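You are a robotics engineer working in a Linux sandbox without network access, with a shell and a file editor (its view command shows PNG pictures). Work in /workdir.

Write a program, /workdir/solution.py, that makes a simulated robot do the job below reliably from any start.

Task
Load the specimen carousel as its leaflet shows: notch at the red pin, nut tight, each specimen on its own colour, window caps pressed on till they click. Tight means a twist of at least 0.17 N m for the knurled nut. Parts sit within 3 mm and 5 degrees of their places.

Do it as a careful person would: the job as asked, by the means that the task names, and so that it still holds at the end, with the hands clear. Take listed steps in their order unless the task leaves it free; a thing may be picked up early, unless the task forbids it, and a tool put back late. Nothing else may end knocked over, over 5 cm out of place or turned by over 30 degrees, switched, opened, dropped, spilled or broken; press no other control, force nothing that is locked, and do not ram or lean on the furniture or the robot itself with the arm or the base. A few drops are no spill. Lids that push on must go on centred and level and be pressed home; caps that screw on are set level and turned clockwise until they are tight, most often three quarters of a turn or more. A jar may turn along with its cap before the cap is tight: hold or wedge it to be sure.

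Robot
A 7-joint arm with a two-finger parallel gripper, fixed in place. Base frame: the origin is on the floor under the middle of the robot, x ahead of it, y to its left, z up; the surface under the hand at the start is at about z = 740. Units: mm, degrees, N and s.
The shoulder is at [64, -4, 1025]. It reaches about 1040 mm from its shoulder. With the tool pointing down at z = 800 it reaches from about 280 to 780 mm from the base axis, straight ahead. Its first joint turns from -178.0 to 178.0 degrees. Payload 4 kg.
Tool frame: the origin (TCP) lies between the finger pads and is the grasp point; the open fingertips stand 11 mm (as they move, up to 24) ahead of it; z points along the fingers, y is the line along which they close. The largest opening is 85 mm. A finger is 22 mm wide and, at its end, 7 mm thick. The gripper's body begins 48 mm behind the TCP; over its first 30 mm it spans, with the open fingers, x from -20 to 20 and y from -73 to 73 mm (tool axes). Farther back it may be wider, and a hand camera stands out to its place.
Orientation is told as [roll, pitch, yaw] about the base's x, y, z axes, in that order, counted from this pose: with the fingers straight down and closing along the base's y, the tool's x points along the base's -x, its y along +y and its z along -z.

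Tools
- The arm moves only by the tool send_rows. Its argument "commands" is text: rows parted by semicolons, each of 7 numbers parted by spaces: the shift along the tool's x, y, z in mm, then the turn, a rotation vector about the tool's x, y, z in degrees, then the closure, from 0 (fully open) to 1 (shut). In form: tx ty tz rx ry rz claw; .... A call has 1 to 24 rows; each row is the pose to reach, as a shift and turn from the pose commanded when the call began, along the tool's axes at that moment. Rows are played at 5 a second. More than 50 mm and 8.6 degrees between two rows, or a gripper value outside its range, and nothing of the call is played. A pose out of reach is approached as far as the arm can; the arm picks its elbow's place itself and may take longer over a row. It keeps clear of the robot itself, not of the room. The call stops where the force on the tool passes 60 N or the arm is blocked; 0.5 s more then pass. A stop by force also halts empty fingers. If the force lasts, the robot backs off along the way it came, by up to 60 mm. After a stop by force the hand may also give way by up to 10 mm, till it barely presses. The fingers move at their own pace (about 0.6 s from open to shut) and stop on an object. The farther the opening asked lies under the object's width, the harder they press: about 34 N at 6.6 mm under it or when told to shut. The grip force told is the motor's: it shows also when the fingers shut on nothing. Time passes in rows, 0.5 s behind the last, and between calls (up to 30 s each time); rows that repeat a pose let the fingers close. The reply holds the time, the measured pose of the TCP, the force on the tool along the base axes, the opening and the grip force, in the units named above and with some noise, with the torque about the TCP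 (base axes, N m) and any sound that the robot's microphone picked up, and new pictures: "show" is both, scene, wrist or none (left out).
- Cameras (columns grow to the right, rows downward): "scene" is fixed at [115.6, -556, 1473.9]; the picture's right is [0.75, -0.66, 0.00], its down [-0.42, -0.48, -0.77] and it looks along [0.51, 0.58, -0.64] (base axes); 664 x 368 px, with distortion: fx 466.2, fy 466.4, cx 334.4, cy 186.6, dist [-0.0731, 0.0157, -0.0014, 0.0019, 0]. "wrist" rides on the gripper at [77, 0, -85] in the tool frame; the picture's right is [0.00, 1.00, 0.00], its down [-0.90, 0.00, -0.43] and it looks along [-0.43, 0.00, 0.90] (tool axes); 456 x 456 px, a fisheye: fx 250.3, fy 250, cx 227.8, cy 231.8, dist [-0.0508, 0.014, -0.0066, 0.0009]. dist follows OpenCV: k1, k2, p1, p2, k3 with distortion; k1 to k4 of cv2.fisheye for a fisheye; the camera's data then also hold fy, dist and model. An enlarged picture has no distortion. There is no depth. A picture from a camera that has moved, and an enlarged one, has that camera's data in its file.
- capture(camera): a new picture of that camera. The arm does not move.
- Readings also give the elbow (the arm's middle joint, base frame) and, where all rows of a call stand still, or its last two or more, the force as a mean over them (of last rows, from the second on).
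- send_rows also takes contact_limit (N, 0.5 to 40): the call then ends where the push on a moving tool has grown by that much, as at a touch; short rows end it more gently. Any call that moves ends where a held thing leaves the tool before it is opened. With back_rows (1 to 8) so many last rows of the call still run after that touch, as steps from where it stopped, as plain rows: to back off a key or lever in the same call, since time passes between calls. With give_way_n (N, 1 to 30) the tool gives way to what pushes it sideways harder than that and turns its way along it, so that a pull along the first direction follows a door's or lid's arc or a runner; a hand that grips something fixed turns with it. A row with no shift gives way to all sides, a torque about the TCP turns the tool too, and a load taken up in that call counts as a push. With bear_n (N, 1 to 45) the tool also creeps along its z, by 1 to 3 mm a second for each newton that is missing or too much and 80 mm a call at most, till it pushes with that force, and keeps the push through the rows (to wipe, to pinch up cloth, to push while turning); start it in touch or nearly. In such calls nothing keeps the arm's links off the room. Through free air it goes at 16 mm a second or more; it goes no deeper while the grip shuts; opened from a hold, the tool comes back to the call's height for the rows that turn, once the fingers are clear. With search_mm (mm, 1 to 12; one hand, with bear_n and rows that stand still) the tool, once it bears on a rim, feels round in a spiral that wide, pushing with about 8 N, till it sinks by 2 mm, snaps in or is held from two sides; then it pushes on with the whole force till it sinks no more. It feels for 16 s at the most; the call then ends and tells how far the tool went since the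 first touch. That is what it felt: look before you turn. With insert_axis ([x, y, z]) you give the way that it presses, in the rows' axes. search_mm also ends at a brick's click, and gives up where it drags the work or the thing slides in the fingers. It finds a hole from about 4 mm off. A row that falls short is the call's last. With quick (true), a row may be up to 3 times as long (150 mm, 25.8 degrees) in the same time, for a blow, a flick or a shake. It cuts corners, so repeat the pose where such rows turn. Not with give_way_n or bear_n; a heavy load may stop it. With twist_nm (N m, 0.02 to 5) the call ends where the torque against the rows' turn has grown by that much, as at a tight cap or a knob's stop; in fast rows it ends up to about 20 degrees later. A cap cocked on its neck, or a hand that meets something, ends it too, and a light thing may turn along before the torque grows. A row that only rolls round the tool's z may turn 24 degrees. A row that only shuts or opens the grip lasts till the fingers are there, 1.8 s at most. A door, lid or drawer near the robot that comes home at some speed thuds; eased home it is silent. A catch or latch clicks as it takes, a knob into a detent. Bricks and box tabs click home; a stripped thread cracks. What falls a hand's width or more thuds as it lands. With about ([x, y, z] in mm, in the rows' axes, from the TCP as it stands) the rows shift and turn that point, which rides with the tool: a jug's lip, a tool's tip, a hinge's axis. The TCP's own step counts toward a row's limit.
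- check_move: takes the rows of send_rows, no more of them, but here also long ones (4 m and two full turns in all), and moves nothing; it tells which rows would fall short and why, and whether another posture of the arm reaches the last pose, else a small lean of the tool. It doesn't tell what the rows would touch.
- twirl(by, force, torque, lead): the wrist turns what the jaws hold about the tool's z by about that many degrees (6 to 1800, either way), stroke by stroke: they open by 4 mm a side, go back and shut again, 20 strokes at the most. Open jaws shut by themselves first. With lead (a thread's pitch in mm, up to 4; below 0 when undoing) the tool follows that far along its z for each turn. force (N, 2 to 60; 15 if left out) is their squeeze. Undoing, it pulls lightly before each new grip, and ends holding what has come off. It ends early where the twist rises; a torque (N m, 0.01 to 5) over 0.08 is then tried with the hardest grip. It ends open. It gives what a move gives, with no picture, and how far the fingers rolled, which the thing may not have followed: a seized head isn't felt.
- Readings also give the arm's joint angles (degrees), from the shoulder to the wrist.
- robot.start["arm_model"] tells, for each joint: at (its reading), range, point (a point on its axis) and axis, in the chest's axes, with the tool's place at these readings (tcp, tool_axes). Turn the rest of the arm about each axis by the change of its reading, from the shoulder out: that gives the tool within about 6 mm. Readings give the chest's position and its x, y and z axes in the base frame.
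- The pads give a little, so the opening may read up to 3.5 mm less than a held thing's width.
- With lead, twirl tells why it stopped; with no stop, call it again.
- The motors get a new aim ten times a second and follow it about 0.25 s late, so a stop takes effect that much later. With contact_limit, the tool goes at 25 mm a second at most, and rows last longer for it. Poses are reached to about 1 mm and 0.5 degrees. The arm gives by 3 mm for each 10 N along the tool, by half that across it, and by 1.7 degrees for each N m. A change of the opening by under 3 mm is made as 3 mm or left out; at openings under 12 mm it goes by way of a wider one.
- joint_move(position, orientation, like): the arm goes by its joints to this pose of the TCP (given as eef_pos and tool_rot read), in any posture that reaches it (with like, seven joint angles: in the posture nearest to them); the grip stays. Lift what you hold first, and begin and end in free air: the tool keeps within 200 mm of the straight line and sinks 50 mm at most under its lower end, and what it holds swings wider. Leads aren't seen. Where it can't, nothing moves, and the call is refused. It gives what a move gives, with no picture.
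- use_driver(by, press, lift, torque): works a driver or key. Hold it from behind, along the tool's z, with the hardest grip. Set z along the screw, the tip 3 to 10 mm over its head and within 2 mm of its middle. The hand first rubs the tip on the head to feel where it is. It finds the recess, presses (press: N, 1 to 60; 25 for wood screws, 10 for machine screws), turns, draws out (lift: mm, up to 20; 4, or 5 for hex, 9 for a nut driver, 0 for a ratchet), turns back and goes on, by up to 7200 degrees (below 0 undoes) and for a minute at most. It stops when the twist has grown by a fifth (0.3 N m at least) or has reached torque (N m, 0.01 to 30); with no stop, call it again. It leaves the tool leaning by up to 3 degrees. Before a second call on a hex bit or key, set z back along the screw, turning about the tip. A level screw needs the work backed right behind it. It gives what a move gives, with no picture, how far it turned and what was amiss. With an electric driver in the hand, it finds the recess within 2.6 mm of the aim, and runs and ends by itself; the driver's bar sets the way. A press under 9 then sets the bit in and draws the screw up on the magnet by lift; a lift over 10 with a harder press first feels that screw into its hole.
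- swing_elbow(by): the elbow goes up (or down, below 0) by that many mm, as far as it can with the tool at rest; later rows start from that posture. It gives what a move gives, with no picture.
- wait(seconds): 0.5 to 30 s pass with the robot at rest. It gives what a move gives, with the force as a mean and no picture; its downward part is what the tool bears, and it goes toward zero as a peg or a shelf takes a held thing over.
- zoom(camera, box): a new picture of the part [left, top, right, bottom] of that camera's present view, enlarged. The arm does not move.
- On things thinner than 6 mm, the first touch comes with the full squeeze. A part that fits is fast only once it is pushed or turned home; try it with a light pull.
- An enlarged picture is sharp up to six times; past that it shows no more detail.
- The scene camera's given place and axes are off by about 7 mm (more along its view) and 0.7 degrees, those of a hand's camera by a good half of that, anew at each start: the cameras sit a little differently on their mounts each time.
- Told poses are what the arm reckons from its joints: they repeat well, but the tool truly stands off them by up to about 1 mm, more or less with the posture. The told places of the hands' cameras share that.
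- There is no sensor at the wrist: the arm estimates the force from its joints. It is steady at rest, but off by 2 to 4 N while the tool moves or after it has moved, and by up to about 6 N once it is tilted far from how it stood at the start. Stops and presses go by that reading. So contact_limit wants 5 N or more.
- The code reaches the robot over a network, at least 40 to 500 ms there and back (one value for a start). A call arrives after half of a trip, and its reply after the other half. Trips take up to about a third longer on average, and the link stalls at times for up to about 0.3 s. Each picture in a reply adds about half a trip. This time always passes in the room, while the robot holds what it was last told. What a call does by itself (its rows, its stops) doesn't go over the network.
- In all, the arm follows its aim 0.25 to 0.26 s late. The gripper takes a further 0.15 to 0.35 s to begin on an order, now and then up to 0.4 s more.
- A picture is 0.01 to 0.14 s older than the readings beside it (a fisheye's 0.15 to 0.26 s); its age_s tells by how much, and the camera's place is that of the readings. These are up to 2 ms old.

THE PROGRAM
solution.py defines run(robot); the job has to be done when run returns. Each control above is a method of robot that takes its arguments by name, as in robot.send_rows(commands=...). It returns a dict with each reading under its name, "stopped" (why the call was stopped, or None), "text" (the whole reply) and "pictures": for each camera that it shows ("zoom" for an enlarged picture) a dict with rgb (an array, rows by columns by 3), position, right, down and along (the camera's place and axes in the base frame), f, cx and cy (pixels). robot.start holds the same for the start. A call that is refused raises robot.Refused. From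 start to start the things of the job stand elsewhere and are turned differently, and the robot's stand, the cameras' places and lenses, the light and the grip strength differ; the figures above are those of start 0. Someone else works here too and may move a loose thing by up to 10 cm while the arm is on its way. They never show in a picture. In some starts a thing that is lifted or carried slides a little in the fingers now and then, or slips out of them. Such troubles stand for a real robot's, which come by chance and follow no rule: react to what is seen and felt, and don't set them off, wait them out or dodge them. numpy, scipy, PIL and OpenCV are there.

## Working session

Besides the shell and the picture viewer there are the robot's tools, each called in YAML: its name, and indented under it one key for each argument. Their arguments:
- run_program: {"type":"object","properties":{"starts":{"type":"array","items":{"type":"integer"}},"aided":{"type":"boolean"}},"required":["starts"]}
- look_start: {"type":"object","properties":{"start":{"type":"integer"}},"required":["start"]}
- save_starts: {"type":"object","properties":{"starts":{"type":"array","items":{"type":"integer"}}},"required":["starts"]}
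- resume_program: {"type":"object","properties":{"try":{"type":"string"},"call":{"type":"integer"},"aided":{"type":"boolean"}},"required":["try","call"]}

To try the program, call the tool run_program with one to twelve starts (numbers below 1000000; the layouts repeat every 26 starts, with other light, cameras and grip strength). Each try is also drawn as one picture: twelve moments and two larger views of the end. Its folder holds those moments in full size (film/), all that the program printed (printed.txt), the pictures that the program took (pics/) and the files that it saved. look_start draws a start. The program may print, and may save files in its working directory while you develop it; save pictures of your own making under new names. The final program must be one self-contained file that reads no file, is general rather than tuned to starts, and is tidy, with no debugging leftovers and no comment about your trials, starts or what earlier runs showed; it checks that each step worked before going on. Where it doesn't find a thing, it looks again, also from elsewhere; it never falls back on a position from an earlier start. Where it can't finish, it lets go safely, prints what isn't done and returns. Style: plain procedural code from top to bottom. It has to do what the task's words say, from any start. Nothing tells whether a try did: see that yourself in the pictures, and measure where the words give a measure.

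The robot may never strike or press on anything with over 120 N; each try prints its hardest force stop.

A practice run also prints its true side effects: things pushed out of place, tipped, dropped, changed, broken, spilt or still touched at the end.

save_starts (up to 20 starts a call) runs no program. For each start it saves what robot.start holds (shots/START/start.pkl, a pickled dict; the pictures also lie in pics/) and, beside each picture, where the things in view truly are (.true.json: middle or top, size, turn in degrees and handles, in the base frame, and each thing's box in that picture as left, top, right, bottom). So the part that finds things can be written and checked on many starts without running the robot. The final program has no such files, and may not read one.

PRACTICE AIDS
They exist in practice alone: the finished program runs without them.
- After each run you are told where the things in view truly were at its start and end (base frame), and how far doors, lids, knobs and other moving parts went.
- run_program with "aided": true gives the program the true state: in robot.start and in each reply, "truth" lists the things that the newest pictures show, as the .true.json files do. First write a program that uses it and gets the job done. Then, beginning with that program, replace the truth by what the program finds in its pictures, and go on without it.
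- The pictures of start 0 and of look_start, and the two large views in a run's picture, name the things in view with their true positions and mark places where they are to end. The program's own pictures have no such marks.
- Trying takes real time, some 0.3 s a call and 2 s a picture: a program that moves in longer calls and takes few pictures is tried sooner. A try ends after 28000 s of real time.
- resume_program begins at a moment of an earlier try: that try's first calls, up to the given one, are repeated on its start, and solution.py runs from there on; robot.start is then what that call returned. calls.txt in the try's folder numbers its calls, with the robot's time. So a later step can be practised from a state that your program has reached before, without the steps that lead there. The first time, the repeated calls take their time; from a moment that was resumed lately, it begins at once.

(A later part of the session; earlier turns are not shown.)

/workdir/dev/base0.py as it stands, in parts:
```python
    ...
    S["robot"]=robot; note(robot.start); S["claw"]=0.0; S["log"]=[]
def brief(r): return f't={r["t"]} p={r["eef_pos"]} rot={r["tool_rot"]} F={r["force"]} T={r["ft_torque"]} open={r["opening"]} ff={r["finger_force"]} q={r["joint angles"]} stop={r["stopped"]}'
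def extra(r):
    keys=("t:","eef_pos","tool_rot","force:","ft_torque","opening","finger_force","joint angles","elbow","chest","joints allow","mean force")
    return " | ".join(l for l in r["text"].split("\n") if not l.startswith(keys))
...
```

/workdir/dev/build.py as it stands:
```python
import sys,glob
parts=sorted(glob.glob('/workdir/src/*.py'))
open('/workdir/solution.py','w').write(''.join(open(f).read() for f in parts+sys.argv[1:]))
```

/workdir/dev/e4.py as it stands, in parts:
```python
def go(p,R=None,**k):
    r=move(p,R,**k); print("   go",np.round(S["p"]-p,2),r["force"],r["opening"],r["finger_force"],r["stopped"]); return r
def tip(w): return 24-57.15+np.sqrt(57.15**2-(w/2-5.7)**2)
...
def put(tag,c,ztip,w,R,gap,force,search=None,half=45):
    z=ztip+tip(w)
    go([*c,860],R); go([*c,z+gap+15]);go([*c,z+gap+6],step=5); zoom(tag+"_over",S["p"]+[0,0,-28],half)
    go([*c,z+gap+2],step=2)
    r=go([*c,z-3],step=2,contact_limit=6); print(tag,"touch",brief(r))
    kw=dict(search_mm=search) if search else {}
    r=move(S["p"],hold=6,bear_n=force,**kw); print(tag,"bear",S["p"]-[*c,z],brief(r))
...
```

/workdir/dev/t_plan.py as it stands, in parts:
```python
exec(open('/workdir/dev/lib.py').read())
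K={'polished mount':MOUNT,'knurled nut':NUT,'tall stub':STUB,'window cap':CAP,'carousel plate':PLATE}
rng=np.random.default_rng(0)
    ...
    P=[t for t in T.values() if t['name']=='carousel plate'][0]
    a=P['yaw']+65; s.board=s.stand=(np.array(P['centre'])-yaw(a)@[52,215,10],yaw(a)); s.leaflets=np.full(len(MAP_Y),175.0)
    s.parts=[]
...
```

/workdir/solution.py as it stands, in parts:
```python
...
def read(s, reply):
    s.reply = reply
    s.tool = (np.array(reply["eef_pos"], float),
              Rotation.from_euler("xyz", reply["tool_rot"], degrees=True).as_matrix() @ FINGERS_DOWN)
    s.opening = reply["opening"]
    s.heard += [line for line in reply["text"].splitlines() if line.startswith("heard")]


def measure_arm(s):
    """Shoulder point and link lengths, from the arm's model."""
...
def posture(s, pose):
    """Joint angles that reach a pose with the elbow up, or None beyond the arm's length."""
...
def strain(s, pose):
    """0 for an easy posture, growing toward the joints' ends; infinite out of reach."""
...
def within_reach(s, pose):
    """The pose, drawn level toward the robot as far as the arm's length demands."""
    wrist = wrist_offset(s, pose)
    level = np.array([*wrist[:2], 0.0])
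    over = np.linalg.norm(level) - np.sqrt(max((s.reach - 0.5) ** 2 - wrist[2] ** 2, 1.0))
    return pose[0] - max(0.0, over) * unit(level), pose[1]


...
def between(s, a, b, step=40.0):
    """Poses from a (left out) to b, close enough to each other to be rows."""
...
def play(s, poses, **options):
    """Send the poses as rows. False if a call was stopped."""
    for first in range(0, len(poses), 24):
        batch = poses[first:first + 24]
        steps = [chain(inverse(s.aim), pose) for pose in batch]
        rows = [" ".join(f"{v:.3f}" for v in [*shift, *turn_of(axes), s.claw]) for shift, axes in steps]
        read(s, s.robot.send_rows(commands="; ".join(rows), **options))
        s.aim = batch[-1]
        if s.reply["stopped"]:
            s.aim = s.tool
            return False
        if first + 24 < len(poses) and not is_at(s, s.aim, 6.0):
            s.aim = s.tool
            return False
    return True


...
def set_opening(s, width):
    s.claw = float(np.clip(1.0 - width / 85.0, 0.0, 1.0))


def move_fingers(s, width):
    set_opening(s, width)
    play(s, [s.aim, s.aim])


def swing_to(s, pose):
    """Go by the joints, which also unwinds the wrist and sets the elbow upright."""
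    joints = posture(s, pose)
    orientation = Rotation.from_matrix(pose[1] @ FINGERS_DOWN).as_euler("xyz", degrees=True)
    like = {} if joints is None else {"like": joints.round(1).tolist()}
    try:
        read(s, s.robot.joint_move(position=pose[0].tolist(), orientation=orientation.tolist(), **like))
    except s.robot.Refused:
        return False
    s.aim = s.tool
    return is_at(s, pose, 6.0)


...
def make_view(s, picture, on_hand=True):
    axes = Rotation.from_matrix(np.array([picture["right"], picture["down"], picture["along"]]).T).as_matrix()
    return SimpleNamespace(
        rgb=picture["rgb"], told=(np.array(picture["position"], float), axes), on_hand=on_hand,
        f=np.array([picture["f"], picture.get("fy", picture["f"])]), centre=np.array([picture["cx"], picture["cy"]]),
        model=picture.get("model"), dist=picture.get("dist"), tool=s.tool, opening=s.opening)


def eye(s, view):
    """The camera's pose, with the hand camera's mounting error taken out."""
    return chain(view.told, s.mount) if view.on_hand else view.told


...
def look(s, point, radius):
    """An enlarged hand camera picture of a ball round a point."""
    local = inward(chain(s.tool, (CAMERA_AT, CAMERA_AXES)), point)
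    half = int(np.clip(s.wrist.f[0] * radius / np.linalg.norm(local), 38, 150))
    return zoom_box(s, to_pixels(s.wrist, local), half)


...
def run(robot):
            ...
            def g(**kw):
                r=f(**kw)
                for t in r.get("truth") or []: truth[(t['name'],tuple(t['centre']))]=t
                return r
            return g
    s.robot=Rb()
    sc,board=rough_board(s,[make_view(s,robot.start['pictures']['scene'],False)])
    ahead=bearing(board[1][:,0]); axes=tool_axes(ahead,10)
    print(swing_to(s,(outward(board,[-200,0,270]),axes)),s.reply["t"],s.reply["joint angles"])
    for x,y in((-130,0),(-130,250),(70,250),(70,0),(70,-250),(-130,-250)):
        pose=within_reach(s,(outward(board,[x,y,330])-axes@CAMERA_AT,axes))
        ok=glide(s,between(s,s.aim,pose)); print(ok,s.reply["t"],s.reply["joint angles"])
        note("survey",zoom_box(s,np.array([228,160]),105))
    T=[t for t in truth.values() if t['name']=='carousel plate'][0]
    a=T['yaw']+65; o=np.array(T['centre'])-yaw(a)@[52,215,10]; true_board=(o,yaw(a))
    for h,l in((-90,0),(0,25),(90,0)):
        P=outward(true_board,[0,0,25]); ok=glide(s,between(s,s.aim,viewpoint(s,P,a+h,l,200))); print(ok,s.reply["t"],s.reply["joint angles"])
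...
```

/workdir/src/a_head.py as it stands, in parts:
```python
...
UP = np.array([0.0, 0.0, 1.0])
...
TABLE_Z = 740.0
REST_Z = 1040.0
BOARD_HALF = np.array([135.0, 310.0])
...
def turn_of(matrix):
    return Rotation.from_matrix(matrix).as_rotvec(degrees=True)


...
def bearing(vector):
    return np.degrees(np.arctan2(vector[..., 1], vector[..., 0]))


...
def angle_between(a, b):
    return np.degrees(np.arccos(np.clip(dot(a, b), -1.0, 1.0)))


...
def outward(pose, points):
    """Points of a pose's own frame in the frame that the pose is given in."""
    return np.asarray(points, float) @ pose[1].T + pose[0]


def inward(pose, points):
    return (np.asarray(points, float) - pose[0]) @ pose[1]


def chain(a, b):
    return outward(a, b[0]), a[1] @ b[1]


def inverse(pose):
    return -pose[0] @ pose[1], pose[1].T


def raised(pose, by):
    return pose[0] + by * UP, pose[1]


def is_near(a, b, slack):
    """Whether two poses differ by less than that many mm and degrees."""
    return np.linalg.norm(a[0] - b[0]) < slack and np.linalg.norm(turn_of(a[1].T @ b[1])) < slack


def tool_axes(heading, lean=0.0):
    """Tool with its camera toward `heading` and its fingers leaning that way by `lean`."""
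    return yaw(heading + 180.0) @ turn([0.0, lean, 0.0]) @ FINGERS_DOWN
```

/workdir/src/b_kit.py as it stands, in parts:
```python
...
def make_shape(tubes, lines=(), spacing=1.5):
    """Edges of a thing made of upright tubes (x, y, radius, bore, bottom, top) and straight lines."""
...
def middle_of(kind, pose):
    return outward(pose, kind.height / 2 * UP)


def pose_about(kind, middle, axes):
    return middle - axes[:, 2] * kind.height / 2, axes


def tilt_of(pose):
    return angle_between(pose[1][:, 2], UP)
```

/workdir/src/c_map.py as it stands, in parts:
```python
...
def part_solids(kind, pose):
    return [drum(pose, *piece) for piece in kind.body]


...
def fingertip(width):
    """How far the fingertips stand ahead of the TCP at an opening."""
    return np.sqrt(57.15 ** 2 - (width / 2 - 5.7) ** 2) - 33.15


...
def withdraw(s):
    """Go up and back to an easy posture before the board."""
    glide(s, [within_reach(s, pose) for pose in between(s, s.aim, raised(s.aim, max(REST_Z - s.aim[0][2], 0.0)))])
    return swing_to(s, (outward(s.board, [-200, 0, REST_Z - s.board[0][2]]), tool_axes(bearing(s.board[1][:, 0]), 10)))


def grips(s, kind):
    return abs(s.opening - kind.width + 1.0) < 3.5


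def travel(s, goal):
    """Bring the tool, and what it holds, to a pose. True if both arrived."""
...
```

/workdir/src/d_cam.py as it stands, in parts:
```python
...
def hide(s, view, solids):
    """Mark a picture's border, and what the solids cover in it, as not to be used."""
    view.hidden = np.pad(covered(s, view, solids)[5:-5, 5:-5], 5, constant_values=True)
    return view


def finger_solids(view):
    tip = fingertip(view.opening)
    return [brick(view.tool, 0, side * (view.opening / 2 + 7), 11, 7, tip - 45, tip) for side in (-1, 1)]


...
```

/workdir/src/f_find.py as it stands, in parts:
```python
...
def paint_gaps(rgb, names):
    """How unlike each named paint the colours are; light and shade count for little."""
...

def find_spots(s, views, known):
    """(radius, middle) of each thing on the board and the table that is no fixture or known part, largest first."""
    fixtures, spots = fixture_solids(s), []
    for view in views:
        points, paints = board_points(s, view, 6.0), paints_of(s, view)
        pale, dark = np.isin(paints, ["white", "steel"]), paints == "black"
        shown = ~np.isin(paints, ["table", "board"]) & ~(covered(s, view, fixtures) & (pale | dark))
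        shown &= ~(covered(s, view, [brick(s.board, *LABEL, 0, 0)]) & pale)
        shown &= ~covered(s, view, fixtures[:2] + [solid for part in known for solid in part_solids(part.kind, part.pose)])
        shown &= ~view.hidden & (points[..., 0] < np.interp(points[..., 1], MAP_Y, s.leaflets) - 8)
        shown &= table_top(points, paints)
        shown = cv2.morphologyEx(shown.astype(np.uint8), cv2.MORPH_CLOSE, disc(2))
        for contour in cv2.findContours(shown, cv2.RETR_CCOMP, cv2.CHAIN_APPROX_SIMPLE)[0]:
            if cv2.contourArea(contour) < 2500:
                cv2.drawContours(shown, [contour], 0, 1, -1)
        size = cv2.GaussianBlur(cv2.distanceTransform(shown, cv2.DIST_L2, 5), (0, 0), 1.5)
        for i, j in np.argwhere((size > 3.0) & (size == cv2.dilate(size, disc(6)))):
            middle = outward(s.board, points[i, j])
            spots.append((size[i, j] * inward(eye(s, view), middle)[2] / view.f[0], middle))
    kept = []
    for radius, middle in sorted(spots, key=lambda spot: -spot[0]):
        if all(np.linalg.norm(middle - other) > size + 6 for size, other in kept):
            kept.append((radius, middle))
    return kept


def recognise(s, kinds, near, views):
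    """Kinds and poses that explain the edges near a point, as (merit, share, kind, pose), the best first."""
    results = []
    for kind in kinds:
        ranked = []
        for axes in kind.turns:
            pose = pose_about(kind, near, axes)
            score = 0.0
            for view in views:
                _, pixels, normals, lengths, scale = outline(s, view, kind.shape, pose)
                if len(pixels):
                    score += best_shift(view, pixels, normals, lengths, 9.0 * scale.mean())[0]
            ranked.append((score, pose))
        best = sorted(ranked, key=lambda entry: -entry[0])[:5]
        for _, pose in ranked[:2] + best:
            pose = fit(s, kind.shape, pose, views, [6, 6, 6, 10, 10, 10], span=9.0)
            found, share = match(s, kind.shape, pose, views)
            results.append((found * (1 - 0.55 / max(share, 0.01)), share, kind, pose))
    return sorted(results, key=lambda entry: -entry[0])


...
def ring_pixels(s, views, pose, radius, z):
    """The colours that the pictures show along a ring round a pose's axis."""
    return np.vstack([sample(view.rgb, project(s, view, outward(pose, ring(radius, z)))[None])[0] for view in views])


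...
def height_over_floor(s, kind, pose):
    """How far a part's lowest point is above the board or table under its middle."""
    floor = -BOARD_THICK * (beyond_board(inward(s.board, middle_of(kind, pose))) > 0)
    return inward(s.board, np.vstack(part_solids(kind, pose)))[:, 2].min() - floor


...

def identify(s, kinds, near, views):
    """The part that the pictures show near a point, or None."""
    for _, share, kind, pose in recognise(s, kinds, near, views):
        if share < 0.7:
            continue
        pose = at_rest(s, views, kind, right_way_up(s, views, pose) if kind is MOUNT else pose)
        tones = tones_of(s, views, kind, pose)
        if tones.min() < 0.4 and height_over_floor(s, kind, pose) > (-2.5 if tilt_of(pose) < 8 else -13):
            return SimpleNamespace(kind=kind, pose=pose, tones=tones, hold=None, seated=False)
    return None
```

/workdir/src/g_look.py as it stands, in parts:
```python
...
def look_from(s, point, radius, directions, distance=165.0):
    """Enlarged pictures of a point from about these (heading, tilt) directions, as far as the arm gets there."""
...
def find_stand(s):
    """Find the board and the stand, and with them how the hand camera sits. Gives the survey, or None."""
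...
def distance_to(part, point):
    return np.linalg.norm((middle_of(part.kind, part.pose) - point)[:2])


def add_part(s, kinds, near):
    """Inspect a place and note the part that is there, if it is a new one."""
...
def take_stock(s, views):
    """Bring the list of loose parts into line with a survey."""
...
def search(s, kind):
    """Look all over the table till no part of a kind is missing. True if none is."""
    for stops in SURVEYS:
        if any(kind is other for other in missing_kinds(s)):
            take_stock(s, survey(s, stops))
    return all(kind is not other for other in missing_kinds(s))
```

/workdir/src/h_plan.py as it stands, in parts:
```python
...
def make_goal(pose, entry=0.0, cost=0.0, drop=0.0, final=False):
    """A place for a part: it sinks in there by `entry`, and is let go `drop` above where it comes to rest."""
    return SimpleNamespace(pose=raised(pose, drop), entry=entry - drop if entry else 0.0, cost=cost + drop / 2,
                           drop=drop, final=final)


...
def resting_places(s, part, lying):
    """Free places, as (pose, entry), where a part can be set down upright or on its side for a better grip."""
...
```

```bash
cd /workdir && cat > src/i_seat.py <<'E'
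# ---------------------------------------------------------------- the carousel

def make_seats(kind, places, z, colours):
    return [SimpleNamespace(kind=kind, at=np.array([x, y, z]), colour=colour, part=None)
            for (x, y), colour in zip(places, colours)]


def read_seats(s, views):
    """The seats on the plate, with the colours that are painted round them."""
    def colours(kind, places, radius):
        rings = [ring_pixels(s, views, chain(s.carousel, ([x, y, 0], np.eye(3))), radius, 4.7) for x, y in places]
        return linear_sum_assignment([np.percentile(paint_gaps(rgb * s.gain, kind.colours), 35, axis=0)
                                      for rgb in rings])[1]

    return (make_seats(NUT, [(0, 0)], NUT_SEAT, [0])
            + make_seats(MOUNT, WELLS, WELL_SEAT, colours(MOUNT, WELLS, 17.3))
            + make_seats(CAP, WELLS, WELL_SEAT, range(3))
            + make_seats(STUB, SOCKETS, SOCKET_SEAT, colours(STUB, SOCKETS, 7.5)))


def seat_pose(s, seat):
    return outward(s.carousel, seat.at), s.carousel[1]


def occupy(s, seat, part):
    seat.part, part.seated, part.pose = part, True, seat_pose(s, seat)


def carousel_shape(s, origin=np.zeros(3)):
    """The plate with all that is seated on it, about a point of the plate's frame."""
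    tubes = [(x + dx, y + dy, radius, bore, bottom + dz, top + dz) for seat in s.seats if seat.part
             for dx, dy, dz in [seat.at - origin] for x, y, radius, bore, bottom, top in seat.kind.tubes]
    return make_shape(tubes, np.array(NOTCH) - origin, 2.0)


def measure_carousel(s, views):
    s.carousel = fit(s, carousel_shape(s), s.carousel, views, [1, 1, 1, 0, 0, 1], (9, 6, 4, 4))
    for seat in s.seats:
        if seat.part:
            occupy(s, seat, seat.part)


def is_home(s, seat, pose):
    """Whether a part at this pose sits in the seat."""
    home = seat_pose(s, seat) if seat.kind is not PLATE else raised(s.stand, PLATE_SEAT)
    return (np.linalg.norm(middle_of(seat.kind, pose) - middle_of(seat.kind, home)) < 1.6 and tilt_of(pose) < 4
            and (seat.kind is not PLATE or angle_between(pose[1][:, 0], home[1][:, 0]) < 3))


def looks_home(s, seat, views):
    """Whether the pictures show the seat's part in it, and in the right colour."""
    kind = seat.kind
    shape = SimpleNamespace(**{**vars(kind.shape), "tubes": carousel_shape(s, seat.at).tubes})
    pose = fit(s, shape, seat_pose(s, seat), views, [1, 1, 2, 2, 2, 0], (9, 6, 4, 4))
    return match(s, shape, pose, views)[1] > 0.65 and is_home(s, seat, pose)


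def view_carousel(s):
    ahead = bearing(s.board[1][:, 0])
    return look_from(s, outward(s.carousel, 15 * UP), 78, [(ahead - 90, 28), (ahead, 10), (ahead + 90, 28)], 195)

E
cat > src/j_hand.py <<'E'
# ---------------------------------------------------------------- handling parts

def descend(s, pose, start, end, step, limit):
    """Go straight down from `start` to `end` mm over a pose. False if the tool touched something first."""
    heights = np.linspace(start, end, int((start - end) / step) + 2)[1:]
    return play(s, [raised(pose, height) for height in heights], contact_limit=limit)


def rise(s, by):
    rows = [within_reach(s, pose) for pose in between(s, s.aim, raised(s.aim, by), 12.0)]
    glide(s, rows + rows[-1:])


def release(s, kind):
    move_fingers(s, kind.width + 2 * RELEASE_GAP)
    s.held = None


def pick(s, part, hold):
    """Take a last look at a part, grip it and lift it. True if it is in the hand."""
    kind = part.kind
    set_opening(s, kind.width + 2 * PICK_GAP)
    if not travel(s, raised(chain(part.pose, hold), 32)):
        return False
    views = [look(s, middle_of(kind, part.pose), kind.radius + 16)]
    seen = fit(s, kind.shape, part.pose, views, [3, 3, 0.3, 0, 0, 3], span=6)
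    if match(s, kind.shape, seen, views)[1] < 0.6 or not is_near(seen, part.pose, 3.0):
        return False
    grip = chain(seen, hold)
    free = descend(s, grip, 32, 12, 5, 10)
    s.aim = s.tool
    if free and descend(s, grip, 12, 0, 3, 8):
        move_fingers(s, 0.0)
        if grips(s, kind):
            part.hold = chain(hold, (inward(grip, s.tool[0]) * [1, 0, 1], np.eye(3)))
            s.held = part
        else:
            move_fingers(s, kind.width + 2 * PICK_GAP)
    rise(s, 30)
    return bool(s.held) and grips(s, kind)


def pose_in_hand(s):
    return chain(s.tool, inverse(s.held.hold))


def measure_hold(s):
    """Look how the part sits in the fingers by now. Gives the picture, with fingers and part masked."""
    kind = s.held.kind
    view = hide(s, look(s, middle_of(kind, pose_in_hand(s)), 42), [])
    seen = fit(s, kind.shape, pose_in_hand(s), [view], [0.7, 0.4, 1.0, 0, 3, 2], span=7, axes=s.tool[1])
    s.held.hold = chain(inverse(seen), s.tool)
    return hide(s, view, finger_solids(view) + part_solids(kind, seen))


def insert(s, pose, goal):
    """Lower the held part to a pose, feeling for the opening if it catches. True if it went in."""
    tool = chain(pose, s.held.hold)
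    glide(s, between(s, s.aim, raised(tool, goal.entry + 7)) + [raised(tool, goal.entry + 3)] * 2)
    if descend(s, tool, goal.entry + 3, 0.0 if goal.drop else -2.5, 1.5, 7):
        glide(s, [raised(s.aim, s.tool[0][2] - s.aim[0][2])])
    if goal.entry and s.tool[0][2] - tool[0][2] > 1.0:
        play(s, [s.aim] * 8, bear_n=14, search_mm=4, insert_axis=(-UP @ s.aim[1]).round(4).tolist())
        s.aim = s.tool
        glide(s, [raised(s.aim, 5.0)])
    return s.tool[0][2] - tool[0][2] < (0.5 * goal.entry or 5.0)


def put(s, pose, goal):
    """Carry the held part to a goal and set it in there. True if it is there, still gripped."""
    kind = s.held.kind
    for _ in range(3):
        if not travel(s, raised(chain(pose, s.held.hold), goal.entry + 12)):
            return False
        view = measure_hold(s)
        if goal.final and kind is not PLATE:
            on_plate = inward(s.carousel, pose[0])
            measure_carousel(s, [view])
            pose = (outward(s.carousel, on_plate), pose[1])
        if insert(s, pose, goal) and grips(s, kind):
            return True
        rise(s, 20)
    return False


def tighten(s):
    """Run the nut down its thread. True once it resists the full twist without turning further."""
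    for _ in range(8):
        read(s, s.robot.twirl(by=1800, force=15, torque=TIGHT, lead=1.0))
        s.aim = s.tool
        if "twist" in (s.reply["stopped"] or "") and abs(s.reply["fingers rolled"]) < 45:
            return True
    return False


def clicked(s):
    return any(word in line for line in s.heard for word in ("snap", "click"))


def press(s, cap):
    """Push a cap home with both fingertips on its rim. True once it has clicked."""
    spoke = bearing(cap[0] - s.carousel[0])
    tool = min([(cap[0] + (CAP.height + fingertip(22.0)) * UP, tool_axes(spoke + side)) for side in (0, 180)],
               key=lambda pose: strain(s, pose))
    set_opening(s, 22.0)
    for force in (35, 45):
        if not clicked(s) and travel(s, raised(tool, 12)):
            descend(s, tool, 12, -3, 2, 6)
            play(s, [s.aim] * 10, bear_n=force)
            s.aim = s.tool
            rise(s, 55)
    return clicked(s)

E
cat > src/k_main.py <<'E'
# ---------------------------------------------------------------- the job

def find_again(s, part, near):
    """Find a part that isn't where it was taken to be: first near a point, then all over the table."""
    s.parts = [other for other in s.parts if other is not part]
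    if not add_part(s, [part.kind], near):
        search(s, part.kind)


def set_aside(s):
    """Put the held part down where there is room, and let go. Gives the point where it should be."""
    part = s.held
    for (at, _), _ in resting_places(s, part, True):
        axes = pose_in_hand(s)[1]
        pose = pose_about(part.kind, at, axes)
        pose = raised(pose, -height_over_floor(s, part.kind, pose))
        if grips(s, part.kind) and put(s, pose, make_goal(pose)):
            break
    where = middle_of(part.kind, pose_in_hand(s))
    release(s, part.kind)
    rise(s, 30)
    return np.array([*where[:2], s.board[0][2] + 3])


def carry(s, part, seat, hold, pose, goal):
    """One move of a part, to its seat or to a resting place, with a look at how it went."""
    kind, near = part.kind, middle_of(part.kind, part.pose)
    if pick(s, part, hold):
        s.heard = []
        if put(s, pose, goal):
            part.pose, near = raised(pose, -goal.drop), middle_of(kind, raised(pose, -goal.drop))
            if goal.final and kind is NUT:
                s.fastened[kind.name] = tighten(s)
            release(s, kind)
            rise(s, 30)
            if goal.final and confirm(s, part, seat) or not goal.final and goal.entry:
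                return
    if s.held:
        near = set_aside(s)
    find_again(s, part, near)


def confirm(s, part, seat):
    """Finish a part's seating and check it. True if it sits home."""
    occupy(s, seat, part)
    if part.kind is NUT:
        withdraw(s)
    if part.kind is CAP:
        s.fastened[f"cap {seat.colour + 1}"] = press(s, part.pose)
    if part.kind in (PLATE, NUT):
        views = view_carousel(s)
    else:
        views = look_from(s, middle_of(part.kind, part.pose), 45, [(bearing(s.tool[1][:, 0]), 27)])
    measure_carousel(s, views)
    if not looks_home(s, seat, views):
        seat.part, part.seated = None, False
    elif part.kind is PLATE:
        s.seats = [seat] + read_seats(s, views)
    return part.seated


def pairings(s, kind):
    """The loose parts of a kind, each with the open seat of its colour; upright ones first."""
    parts = [part for part in s.parts if part.kind is kind and not part.seated]
    seats = [seat for seat in s.seats if seat.kind is kind and not seat.part]
    gaps = [[part.tones[seat.colour] + distance_to(part, seat_pose(s, seat)[0]) / 1e4 for seat in seats] for part in parts]
    pairs = [(parts[i], seats[j]) for i, j in zip(*linear_sum_assignment(gaps))] if parts else []
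    return sorted(pairs, key=lambda pair: (tilt_of(pair[0].pose) > 8, pair[1].colour))


def advance(s, kind):
    """Make one move toward having the parts of a kind seated. False if there is none to make."""
    if not pairings(s, kind):
        search(s, kind)
    for part, seat in pairings(s, kind):
        if is_home(s, seat, part.pose) and confirm(s, part, seat):
            return True
        _, hold, pose, goal = next_move(s, part, part.pose, raised(seat_pose(s, seat), THREAD * (kind is NUT)))
        if goal:
            carry(s, part, seat, hold, pose, goal)
            return True
    return False


def fill(s, kind):
    """Bring all parts of a kind to their seats. True if they are there."""
    for _ in range(8 + 3 * len(kind.colours)):
        if all(seat.part for seat in s.seats if seat.kind is kind):
            return True
        if not advance(s, kind):
            break
    return False


def final_check(s):
    """Look at the loaded carousel, and take up again what doesn't sit home. True if all does."""
    views = view_carousel(s)
    measure_carousel(s, views)
    faulty = [seat for seat in s.seats[2:] if not looks_home(s, seat, views)]
    for seat in faulty:
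        part, seat.part = seat.part, None
        find_again(s, part, middle_of(part.kind, part.pose))
    return not faulty


def load_carousel(s):
    """Do the leaflet's steps in their order. Gives what isn't done."""
    views = find_stand(s)
    if not views:
        return ["the stand was not found, so nothing is loaded"]
    s.carousel = raised(s.stand, PLATE_SEAT)
    s.seats = make_seats(PLATE, [(0, 0)], 0.0, [0])
    take_stock(s, views)
    for kind in KINDS:
        search(s, kind)
    for _ in range(3):
        for kind in KINDS:
            if not fill(s, kind):
                return [f"a {kind.name} is not in its seat, and the steps after it are left out"]
        if final_check(s):
            return [f"{name} is not fast" for name, fast in s.fastened.items() if not fast]
    return ["not all parts sit home"]


def run(robot):
    s = SimpleNamespace(robot=robot, heard=[], claw=0.0, held=None, parts=[], fastened={})
    read(s, robot.start)
    s.aim, s.wrist = s.tool, make_view(s, robot.start["pictures"]["wrist"])
    measure_arm(s)
    undone = load_carousel(s)
    withdraw(s)
    print("Not done: " + "; ".join(undone) if undone else "The carousel is loaded.")
E
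sed -i 's/^REST_Z = 1040.0/REST_Z = 1040.0\nTIGHT = 0.25/' src/a_head.py
sed -i 's/if part.kind in (PLATE, NUT):/if part.kind is PLATE or part.kind is NUT:/' src/k_main.py
cat > dev/dbg.py <<'E'


# ================= debugging (not part of the final program)
import pickle as _pk, time as _time, traceback as _tb
_D = SimpleNamespace(f=None, depth=0, s=None, views=[], truth={}, events=[], last_share=None)
np.set_printoptions(precision=1, suppress=True, linewidth=250)
def _log(*a):
    t = _D.s.reply["t"] if _D.s is not None and hasattr(_D.s, "reply") else 0
    print(f"{t:7.1f} " + "  " * _D.depth + " ".join(str(x) for x in a), file=_D.f, flush=True)
def _pose(p):
    s = _D.s
    return f"b{inward(s.board, p[0])} tilt {tilt_of(p):.1f}@{bearing(p[1][:,2]):.0f}"
def _show(x):
    if isinstance(x, SimpleNamespace):
        if hasattr(x, "robot"): return ""
        if hasattr(x, "band"): return x.name
        if hasattr(x, "tones"): return f"<{x.kind.name} {x.kind.colours[int(np.argmin(x.tones))]} {min(x.tones):.2f} {_pose(x.pose)}{_terr(x.kind, x.pose)}>"
        if hasattr(x, "colour"): return f"seat({x.kind.name} {x.kind.colours[x.colour]})"
        if hasattr(x, "final"): return f"goal(final={x.final} entry={x.entry} drop={x.drop} {_pose(x.pose)})"
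        if hasattr(x, "rgb"): return f"v{getattr(x, 'n', '?')}"
        return "ns"
    if isinstance(x, tuple) and len(x) == 2 and np.shape(x[1]) == (3, 3): return f"({np.array(x[0])} lean {angle_between(x[1][:,2], -UP):.0f})"
    if isinstance(x, (list, tuple)): return "[" + " ".join(_show(y) for y in x[:16]) + "]"
    if isinstance(x, (float, np.floating)): return f"{x:.2f}"
    return str(x)
_NAMES = {'mount': 'polished mount', 'nut': 'knurled nut', 'stub': 'tall stub', 'cap': 'window cap', 'plate': 'carousel plate'}
def _terr(kind, pose):
    T = [t for t in _D.truth if t['name'] == _NAMES[kind.name]]
    if not T: return ""
    m = middle_of(kind, pose); t = min(T, key=lambda t: np.linalg.norm(m - t['centre']))
    return f" err{m - t['centre']} ttilt {t['tilt']}"
def _wrap(name, pre=True, event=None):
    f = globals()[name]
    def g(*a, **k):
        if a and hasattr(a[0], "robot"): _D.s = a[0]
        args = " ".join(_show(x) for x in a)
        if pre: _log(name, args)
        _D.depth += 1; t0 = _time.process_time()
        try: r = f(*a, **k)
        finally: _D.depth -= 1
        _log("=" if pre else name + " " + args + " ->", _show(r), f"({name})" if pre else "", f"{_time.process_time()-t0:.0f}cpu" if _time.process_time()-t0 > 3 else "")
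        if event and event(r): _D.events.append(f"{_D.s.reply['t']:.0f}:{name}({' '.join(x.kind.name for x in a if hasattr(x,'kind')) or (_D.s.held.kind.name if _D.s.held else '')})")
        return r
    globals()[name] = g
_no = lambda r: not r
for _n in "find_stand take_stock inspect carry measure_hold final_check".split(): _wrap(_n)
for _n in "pick put insert tighten press confirm".split(): _wrap(_n, event=_no)
for _n in "find_again set_aside".split(): _wrap(_n, event=lambda r: True)
_wrap("survey"); _wrap("find_spots", False); _wrap("identify", False); _wrap("looks_home", False, _no); _wrap("swing_to", False, _no); _wrap("read_seats", False)
_nm = next_move
def next_move(s, part, pose, seat, stops=2):
    r = _nm(s, part, pose, seat, stops)
    if stops == 2:
        _log("plan", f"{r[0]:.1f}", _show(r[3]), *([] if r[3] is None else ["pitch", round(angle_between(r[1][1][:, 2], -UP)), "inhand", inward(r[1], np.mean(part.kind.band) * UP), "j", posture(s, chain(pose, r[1])).round(), posture(s, chain(r[2], r[1])).round()]))
    return r
_match = match
def match(s, shape, pose, views, reach=4):
    r = _match(s, shape, pose, views, reach)
    import sys
    if sys._getframe(1).f_code.co_name != "recognise": _log(f"match {r[0]:.0f} {r[1]:.2f}", _pose(pose), _show(views))
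    return r
_mh = measure_hold
def measure_hold(s):
    h = s.held.hold; k = s.held.kind; before = inward(s.tool, middle_of(k, pose_in_hand(s))); p0 = pose_in_hand(s)
    r = _mh(s)
    p1 = pose_in_hand(s); hid = r.hidden; hide(s, r, []); sh = _match(s, k.shape, p1, [r])[1]; r.hidden = hid
    r.held = (k.name, p0, p1)
    _log("hold shift", (inward(s.tool, middle_of(k, p1)) - before).round(2).tolist(), "turn", turn_of(p1[1] @ p0[1].T) @ s.tool[1], f"share {sh:.2f}", _terr(k, p1))
    return r
_mc = measure_carousel
def measure_carousel(s, views):
    p = s.carousel; _mc(s, views)
    _log("carousel shift", (s.carousel[0] - p[0]).round(2).tolist(), f"yaw {turn_of(s.carousel[1] @ p[1].T)[2]:.2f}", "at", inward(s.stand, s.carousel[0]), "share %.0f %.2f" % _match(s, carousel_shape(s), s.carousel, views))
_zb = zoom_box
def zoom_box(s, middle, half):
    v = _zb(s, middle, half); v.n = _D.n - 1; _D.views.append(v); return v
class _Rb:
    def __init__(self, r): self.r = r; self.start = r.start; self.Refused = r.Refused
    def __getattr__(self, k):
        f = getattr(self.r, k)
        def g(**kw):
            r = f(**kw); _D.n += 1
            if r.get("truth"): _D.truth = r["truth"]
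            keys = ("t:", "eef_pos", "tool_rot", "force:", "ft_torque", "opening", "finger_force", "joint angles", "elbow", "chest", "joints allow", "mean force", "truth")
            extra = " | ".join(l for l in r["text"].split("\n") if not l.startswith(keys))
            opts = {a: b for a, b in kw.items() if a != "commands"}
            if k != "zoom" and (opts or extra or r.get("stopped")) and "eef_pos" in r:
                _log(f"#{_D.n-1}", k, opts if k != "joint_move" else "", "p", r["eef_pos"], "F", r["force"], "open", r["opening"], "q", np.round(r["joint angles"]).astype(int).tolist(), extra[:260].replace("; the commanded pose now lies on the row's line, as far along as the tool got", "").replace("the force on the tool changed by as much as was asked", "touch"))
            if "heard" in extra and "snap" not in extra or r.get("stopped") and "as much as was asked" not in r["stopped"] and k != "twirl" and "search_mm" not in kw: _D.events.append(f"{r['t']:.0f}:{extra[:70]}")
            if "search_mm" in kw: _D.events.append(f"{r['t']:.0f}:search({_D.s.held.kind.name})")
            return r
        return g
_glide = glide
def glide(s, poses):
    r = _glide(s, poses)
    if not r: _log("glide failed", f"#{_D.n-1}", _show(poses[-1]), _show(s.tool), s.reply["joint angles"], s.reply["stopped"])
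    return r
_run = run
def run(robot):
    _D.f = open("trace.txt", "w"); _D.n = 2; _D.events = []; _D.views = []; _D.depth = 0
    try: _run(_Rb(robot))
    except Exception: print(_tb.format_exc()[-900:]); _log(_tb.format_exc())
    s = _D.s
    print(f"t={s.reply['t']:.0f}", "; ".join(_D.events)[:900])
    for v in _D.views: v.smooth = v.maps = v.hidden = None; v.rgb = cv2.imencode(".png", v.rgb)[1]
    _pk.dump(dict(views=_D.views, **{k: getattr(s, k, None) for k in ("mount", "board", "stand", "gain", "leaflets", "carousel")}), open("log.pkl", "wb"))
E
python dev/build.py dev/dbg.py && python -c "import solution" && wc solution.py
```

```text
 1473  9134 70140 solution.py
```

run_program:
  starts: [5,11,1,10]
  aided: true

```text
start 5: the program ran to its end; ended at 999 s after 512 calls; force stops 0; side effects: none; picture: runs/009_start5/film.png
truly, at the start (base frame, mm): carousel plate middle [704.0, 215.0, 762.0], turned -65.0 degrees; polished mount middle [577.0, 190.0, 761.0], turned -90.0 degrees; polished mount middle [577.0, 125.0, 761.0], turned -90.0 degrees; polished mount middle [577.0, 255.0, 761.0], turned -90.0 degrees; tall stub middle [565.0, -286.0, 761.0], turned 134.0 degrees; tall stub middle [589.0, -137.0, 761.0], turned -3.0 degrees; tall stub middle [497.0, -281.0, 749.0], turned -155.0 degrees; tall stub middle [574.0, -204.0, 761.0], turned -145.0 degrees; tall stub middle [509.0, -319.0, 749.0], turned -89.0 degrees; tall stub middle [557.0, -129.0, 761.0], turned 61.0 degrees; knurled nut middle [768.0, 49.0, 760.0], turned -64.0 degrees; window cap middle [731.0, -97.0, 762.0], turned 129.0 degrees; window cap middle [760.0, -189.0, 762.0], turned -94.0 degrees; window cap middle [766.0, -273.0, 762.0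], turned 87.0 degrees
truly, at the end (base frame, mm): carousel plate middle [652.0, -1.0, 790.0], turned -90.0 degrees; polished mount middle [613.0, -1.0, 794.0], turned -109.0 degrees; polished mount middle [673.0, -35.0, 794.0], turned -109.0 degrees; polished mount middle [672.0, 34.0, 794.0], turned -85.0 degrees; tall stub middle [618.0, -35.0, 795.0], turned 104.0 degrees; tall stub middle [640.0, -47.0, 795.0], turned 12.0 degrees; tall stub middle [694.0, -11.0, 795.0], turned -80.0 degrees; tall stub middle [694.0, 11.0, 795.0], turned -160.0 degrees; tall stub middle [640.0, 46.0, 795.0], turned -123.0 degrees; tall stub middle [618.0, 33.0, 795.0], turned 136.0 degrees; knurled nut middle [652.0, -1.0, 809.0], turned -83.0 degrees; window cap middle [672.0, 34.0, 795.0], turned 60.0 degrees; window cap middle [672.0, -35.0, 795.0], turned -5.0 degrees; window cap middle [612.0, -1.0, 795.0], turned 109.0 degrees; loading stand middle [652.0, -1.0, 781.0], turned -90.0 degrees; carousel kit board middle [652.0, 0.0, 750.0], turned -90.0 degrees
Not done: a mount is not in its seat, and the steps after it are left out
t=999 400:search(mount); 401:insert(mount); 456:looks_home(mount); 456:confirm(mount mount); 459:find_again(mount); 496:search(cap); 512:stopped in row 5: the held thing left the tool; the commanded pose is ; 514:looks_home(cap); 514:confirm(cap cap); 519:find_again(cap); 550:search(cap); 561:stopped in row 4: the held thing left the tool; the commanded pose is ; 593:search(cap); 742:looks_home(mount); 909:find_again(mount)

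start 11: the program ran to its end; ended at 1498 s after 667 calls; force stops 0; side effects: none; picture: runs/009_start11/film.png
truly, at the start (base frame, mm): carousel plate middle [704.0, 265.0, 762.0], turned -65.0 degrees; polished mount middle [577.0, 240.0, 761.0], turned -90.0 degrees; polished mount middle [577.0, 175.0, 761.0], turned -90.0 degrees; polished mount middle [577.0, 305.0, 761.0], turned -90.0 degrees; tall stub middle [591.0, -181.0, 761.0], turned -156.0 degrees; tall stub middle [824.0, 35.0, 749.0], turned -30.0 degrees; tall stub middle [484.0, -135.0, 749.0], turned -169.0 degrees; tall stub middle [539.0, -236.0, 761.0], turned 7.0 degrees; tall stub middle [588.0, -259.0, 761.0], turned -79.0 degrees; tall stub middle [820.0, 95.0, 749.0], turned 140.0 degrees; knurled nut middle [722.0, 150.0, 760.0], turned -90.0 degrees; window cap middle [767.0, -47.0, 762.0], turned 140.0 degrees; window cap middle [714.0, -136.0, 762.0], turned 32.0 degrees; window cap middle [730.0, -255.0, 762.0], turned 134.0 degrees
truly, at the end (base frame, mm): carousel plate middle [652.0, 49.0, 790.0], turned -90.0 degrees; polished mount middle [612.0, 49.0, 794.0], turned -111.0 degrees; polished mount middle [672.0, 15.0, 794.0], turned -114.0 degrees; polished mount middle [672.0, 84.0, 794.0], turned -115.0 degrees; tall stub middle [618.0, 15.0, 795.0], turned 142.0 degrees; tall stub middle [639.0, 3.0, 795.0], turned -34.0 degrees; tall stub middle [694.0, 38.0, 795.0], turned -84.0 degrees; tall stub middle [694.0, 60.0, 795.0], turned -3.0 degrees; tall stub middle [640.0, 95.0, 795.0], turned -50.0 degrees; tall stub middle [618.0, 83.0, 795.0], turned -165.0 degrees; knurled nut middle [652.0, 49.0, 809.0], turned -71.0 degrees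; window cap middle [672.0, 84.0, 795.0], turned 82.0 degrees; window cap middle [672.0, 15.0, 795.0], turned 117.0 degrees; window cap middle [612.0, 49.0, 795.0], turned -161.0 degrees; loading stand middle [652.0, 49.0, 781.0], turned -90.0 degrees; carousel kit board middle [652.0, 50.0, 750.0], turned -90.0 degrees
Not done: a mount is not in its seat, and the steps after it are left out
t=1498 221:search(nut); 222:insert(nut); 248:search(nut); 558:stopped in row 4: the held thing left the tool; the commanded pose is ; 558:pick(cap); 562:set_aside(); 568:find_again(cap); 608:stopped in row 5: the held thing left the tool; the commanded pose is ; 651:search(cap); 701:search(cap); 718:stopped in row 4: the held thing left the tool; the commanded pose is ; 898:looks_home(mount); 1214:find_again(mount)

start 1: the program ran to its end; ended at 1281 s after 569 calls; force stops 0; side effects: none; picture: runs/009_start1/film.png
truly, at the start (base frame, mm): carousel plate middle [704.0, 265.0, 762.0], turned -65.0 degrees; polished mount middle [577.0, 240.0, 761.0], turned -90.0 degrees; polished mount middle [570.0, 195.0, 761.0], turned 30.0 degrees; polished mount middle [577.0, 305.0, 761.0], turned -90.0 degrees; tall stub middle [631.0, -298.0, 749.0], turned 104.0 degrees; tall stub middle [733.0, 141.0, 761.0], turned -71.0 degrees; tall stub middle [577.0, -270.0, 749.0], turned -9.0 degrees; tall stub middle [510.0, -125.0, 749.0], turned 170.0 degrees; tall stub middle [471.0, -98.0, 749.0], turned 61.0 degrees; tall stub middle [639.0, -23.0, 761.0], turned -66.0 degrees; knurled nut middle [763.0, 89.0, 760.0], turned -67.0 degrees; window cap middle [723.0, -87.0, 762.0], turned 180.0 degrees; window cap middle [727.0, -135.0, 762.0],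 turned -90.0 degrees; window cap middle [747.0, -247.0, 762.0], turned -40.0 degrees; loading stand middle [652.0, 50.0, 781.0], turned -90.0 degrees; carousel kit board middle [652.0, 50.0, 750.0], turned -90.0 degrees
truly, at the end (base frame, mm): carousel plate middle [652.0, 50.0, 790.0], turned -90.0 degrees; polished mount middle [612.0, 50.0, 794.0], turned -111.0 degrees; polished mount middle [672.0, 15.0, 794.0], turned 6.0 degrees; polished mount middle [673.0, 84.0, 794.0], turned -115.0 degrees; tall stub middle [618.0, 16.0, 795.0], turned 74.0 degrees; tall stub middle [640.0, 3.0, 795.0], turned -81.0 degrees; tall stub middle [694.0, 38.0, 795.0], turned -77.0 degrees; tall stub middle [694.0, 61.0, 795.0], turned -100.0 degrees; tall stub middle [640.0, 96.0, 795.0], turned 81.0 degrees; tall stub middle [619.0, 84.0, 795.0], turned 58.0 degrees; knurled nut middle [652.0, 49.0, 809.0], turned -85.0 degrees; window cap middle [672.0, 84.0, 795.0], turned 118.0 degrees; window cap middle [612.0, 50.0, 795.0], turned -39.0 degrees; window cap middle [672.0, 15.0, 795.0], turned -46.0 degrees; loading stand middle [652.0, 49.0, 781.0], turned -90.0 degrees; carousel kit board middle [652.0, 50.0, 750.0], turned -90.0 degrees
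Not done: a mount is not in its seat, and the steps after it are left out
t=1281 480:search(mount); 481:insert(mount); 555:stopped in row 5: the held thing left the tool; the commanded pose is ; 587:search(cap); 624:search(cap); 678:stopped in row 20: the held thing left the tool; the commanded pose is; 678:put(stub); 681:set_aside(); 696:find_again(stub); 778:search(stub); 779:insert(stub); 814:search(stub); 815:insert(stub); 866:stopped in row 4: the held thing left the tool; the commanded pose is ; 866:pick(stub); 869:set_aside(); 887:find_again(stub); 951:find_again(stub); 1002:search(stub); 1003:insert(stub); 1048:looks_home(mount); 1140:find_again(mount)

start 10: the program ran to its end; ended at 1255 s after 634 calls; force stops 0; side effects: none; picture: runs/009_start10/film.png
truly, at the start (base frame, mm): carousel plate middle [685.0, -310.0, 762.0], turned -110.0 degrees; polished mount middle [578.0, -238.0, 761.0], turned -135.0 degrees; polished mount middle [532.0, -284.0, 761.0], turned -135.0 degrees; polished mount middle [624.0, -192.0, 761.0], turned -135.0 degrees; tall stub middle [222.0, -612.0, 749.0], turned 40.0 degrees; tall stub middle [440.0, -467.0, 761.0], turned -83.0 degrees; tall stub middle [274.0, -554.0, 761.0], turned -28.0 degrees; tall stub middle [241.0, -424.0, 749.0], turned -116.0 degrees; tall stub middle [334.0, -521.0, 761.0], turned 29.0 degrees; tall stub middle [542.0, -547.0, 761.0], turned 94.0 degrees; knurled nut middle [633.0, -445.0, 760.0], turned -152.0 degrees; window cap middle [476.0, -530.0, 762.0], turned -81.0 degrees; window cap middle [456.0, -612.0, 762.0], turned -28.0 degrees; window cap middle [369.0, -659.0, 762.0], turned -135.0 degrees; loading stand middle [496.0, -426.0, 781.0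], turned -135.0 degrees; carousel kit board middle [496.0, -426.0, 750.0], turned -135.0 degrees
truly, at the end (base frame, mm): carousel plate middle [496.0, -425.0, 790.0], turned -136.0 degrees; polished mount middle [469.0, -397.0, 794.0], turned -151.0 degrees; polished mount middle [485.0, -464.0, 794.0], turned -155.0 degrees; polished mount middle [535.0, -417.0, 794.0], turned -157.0 degrees; tall stub middle [448.0, -424.0, 795.0], turned 73.0 degrees; tall stub middle [454.0, -449.0, 795.0], turned -84.0 degrees; tall stub middle [517.0, -463.0, 795.0], turned 59.0 degrees; tall stub middle [533.0, -448.0, 795.0], turned -134.0 degrees; tall stub middle [521.0, -384.0, 795.0], turned 48.0 degrees; tall stub middle [497.0, -378.0, 795.0], turned 157.0 degrees; knurled nut middle [496.0, -426.0, 809.0], turned -175.0 degrees; window cap middle [485.0, -464.0, 795.0], turned -7.0 degrees; window cap middle [535.0, -416.0, 795.0], turned 71.0 degrees; window cap middle [468.0, -397.0, 795.0], turned -108.0 degrees; loading stand middle [496.0, -426.0, 781.0], turned -135.0 degrees; carousel kit board middle [496.0, -426.0, 750.0], turned -135.0 degrees
Not done: a mount is not in its seat, and the steps after it are left out
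t=1255 155:search(plate); 193:find_again(nut); 473:search(mount); 474:insert(mount); 512:looks_home(mount); 512:confirm(mount mount); 517:find_again(mount); 551:search(cap); 599:search(cap); 612:stopped in row 4: the held thing left the tool; the commanded pose is ; 641:search(cap); 676:search(stub); 678:insert(stub); 827:looks_home(mount); 1008:find_again(mount)
```

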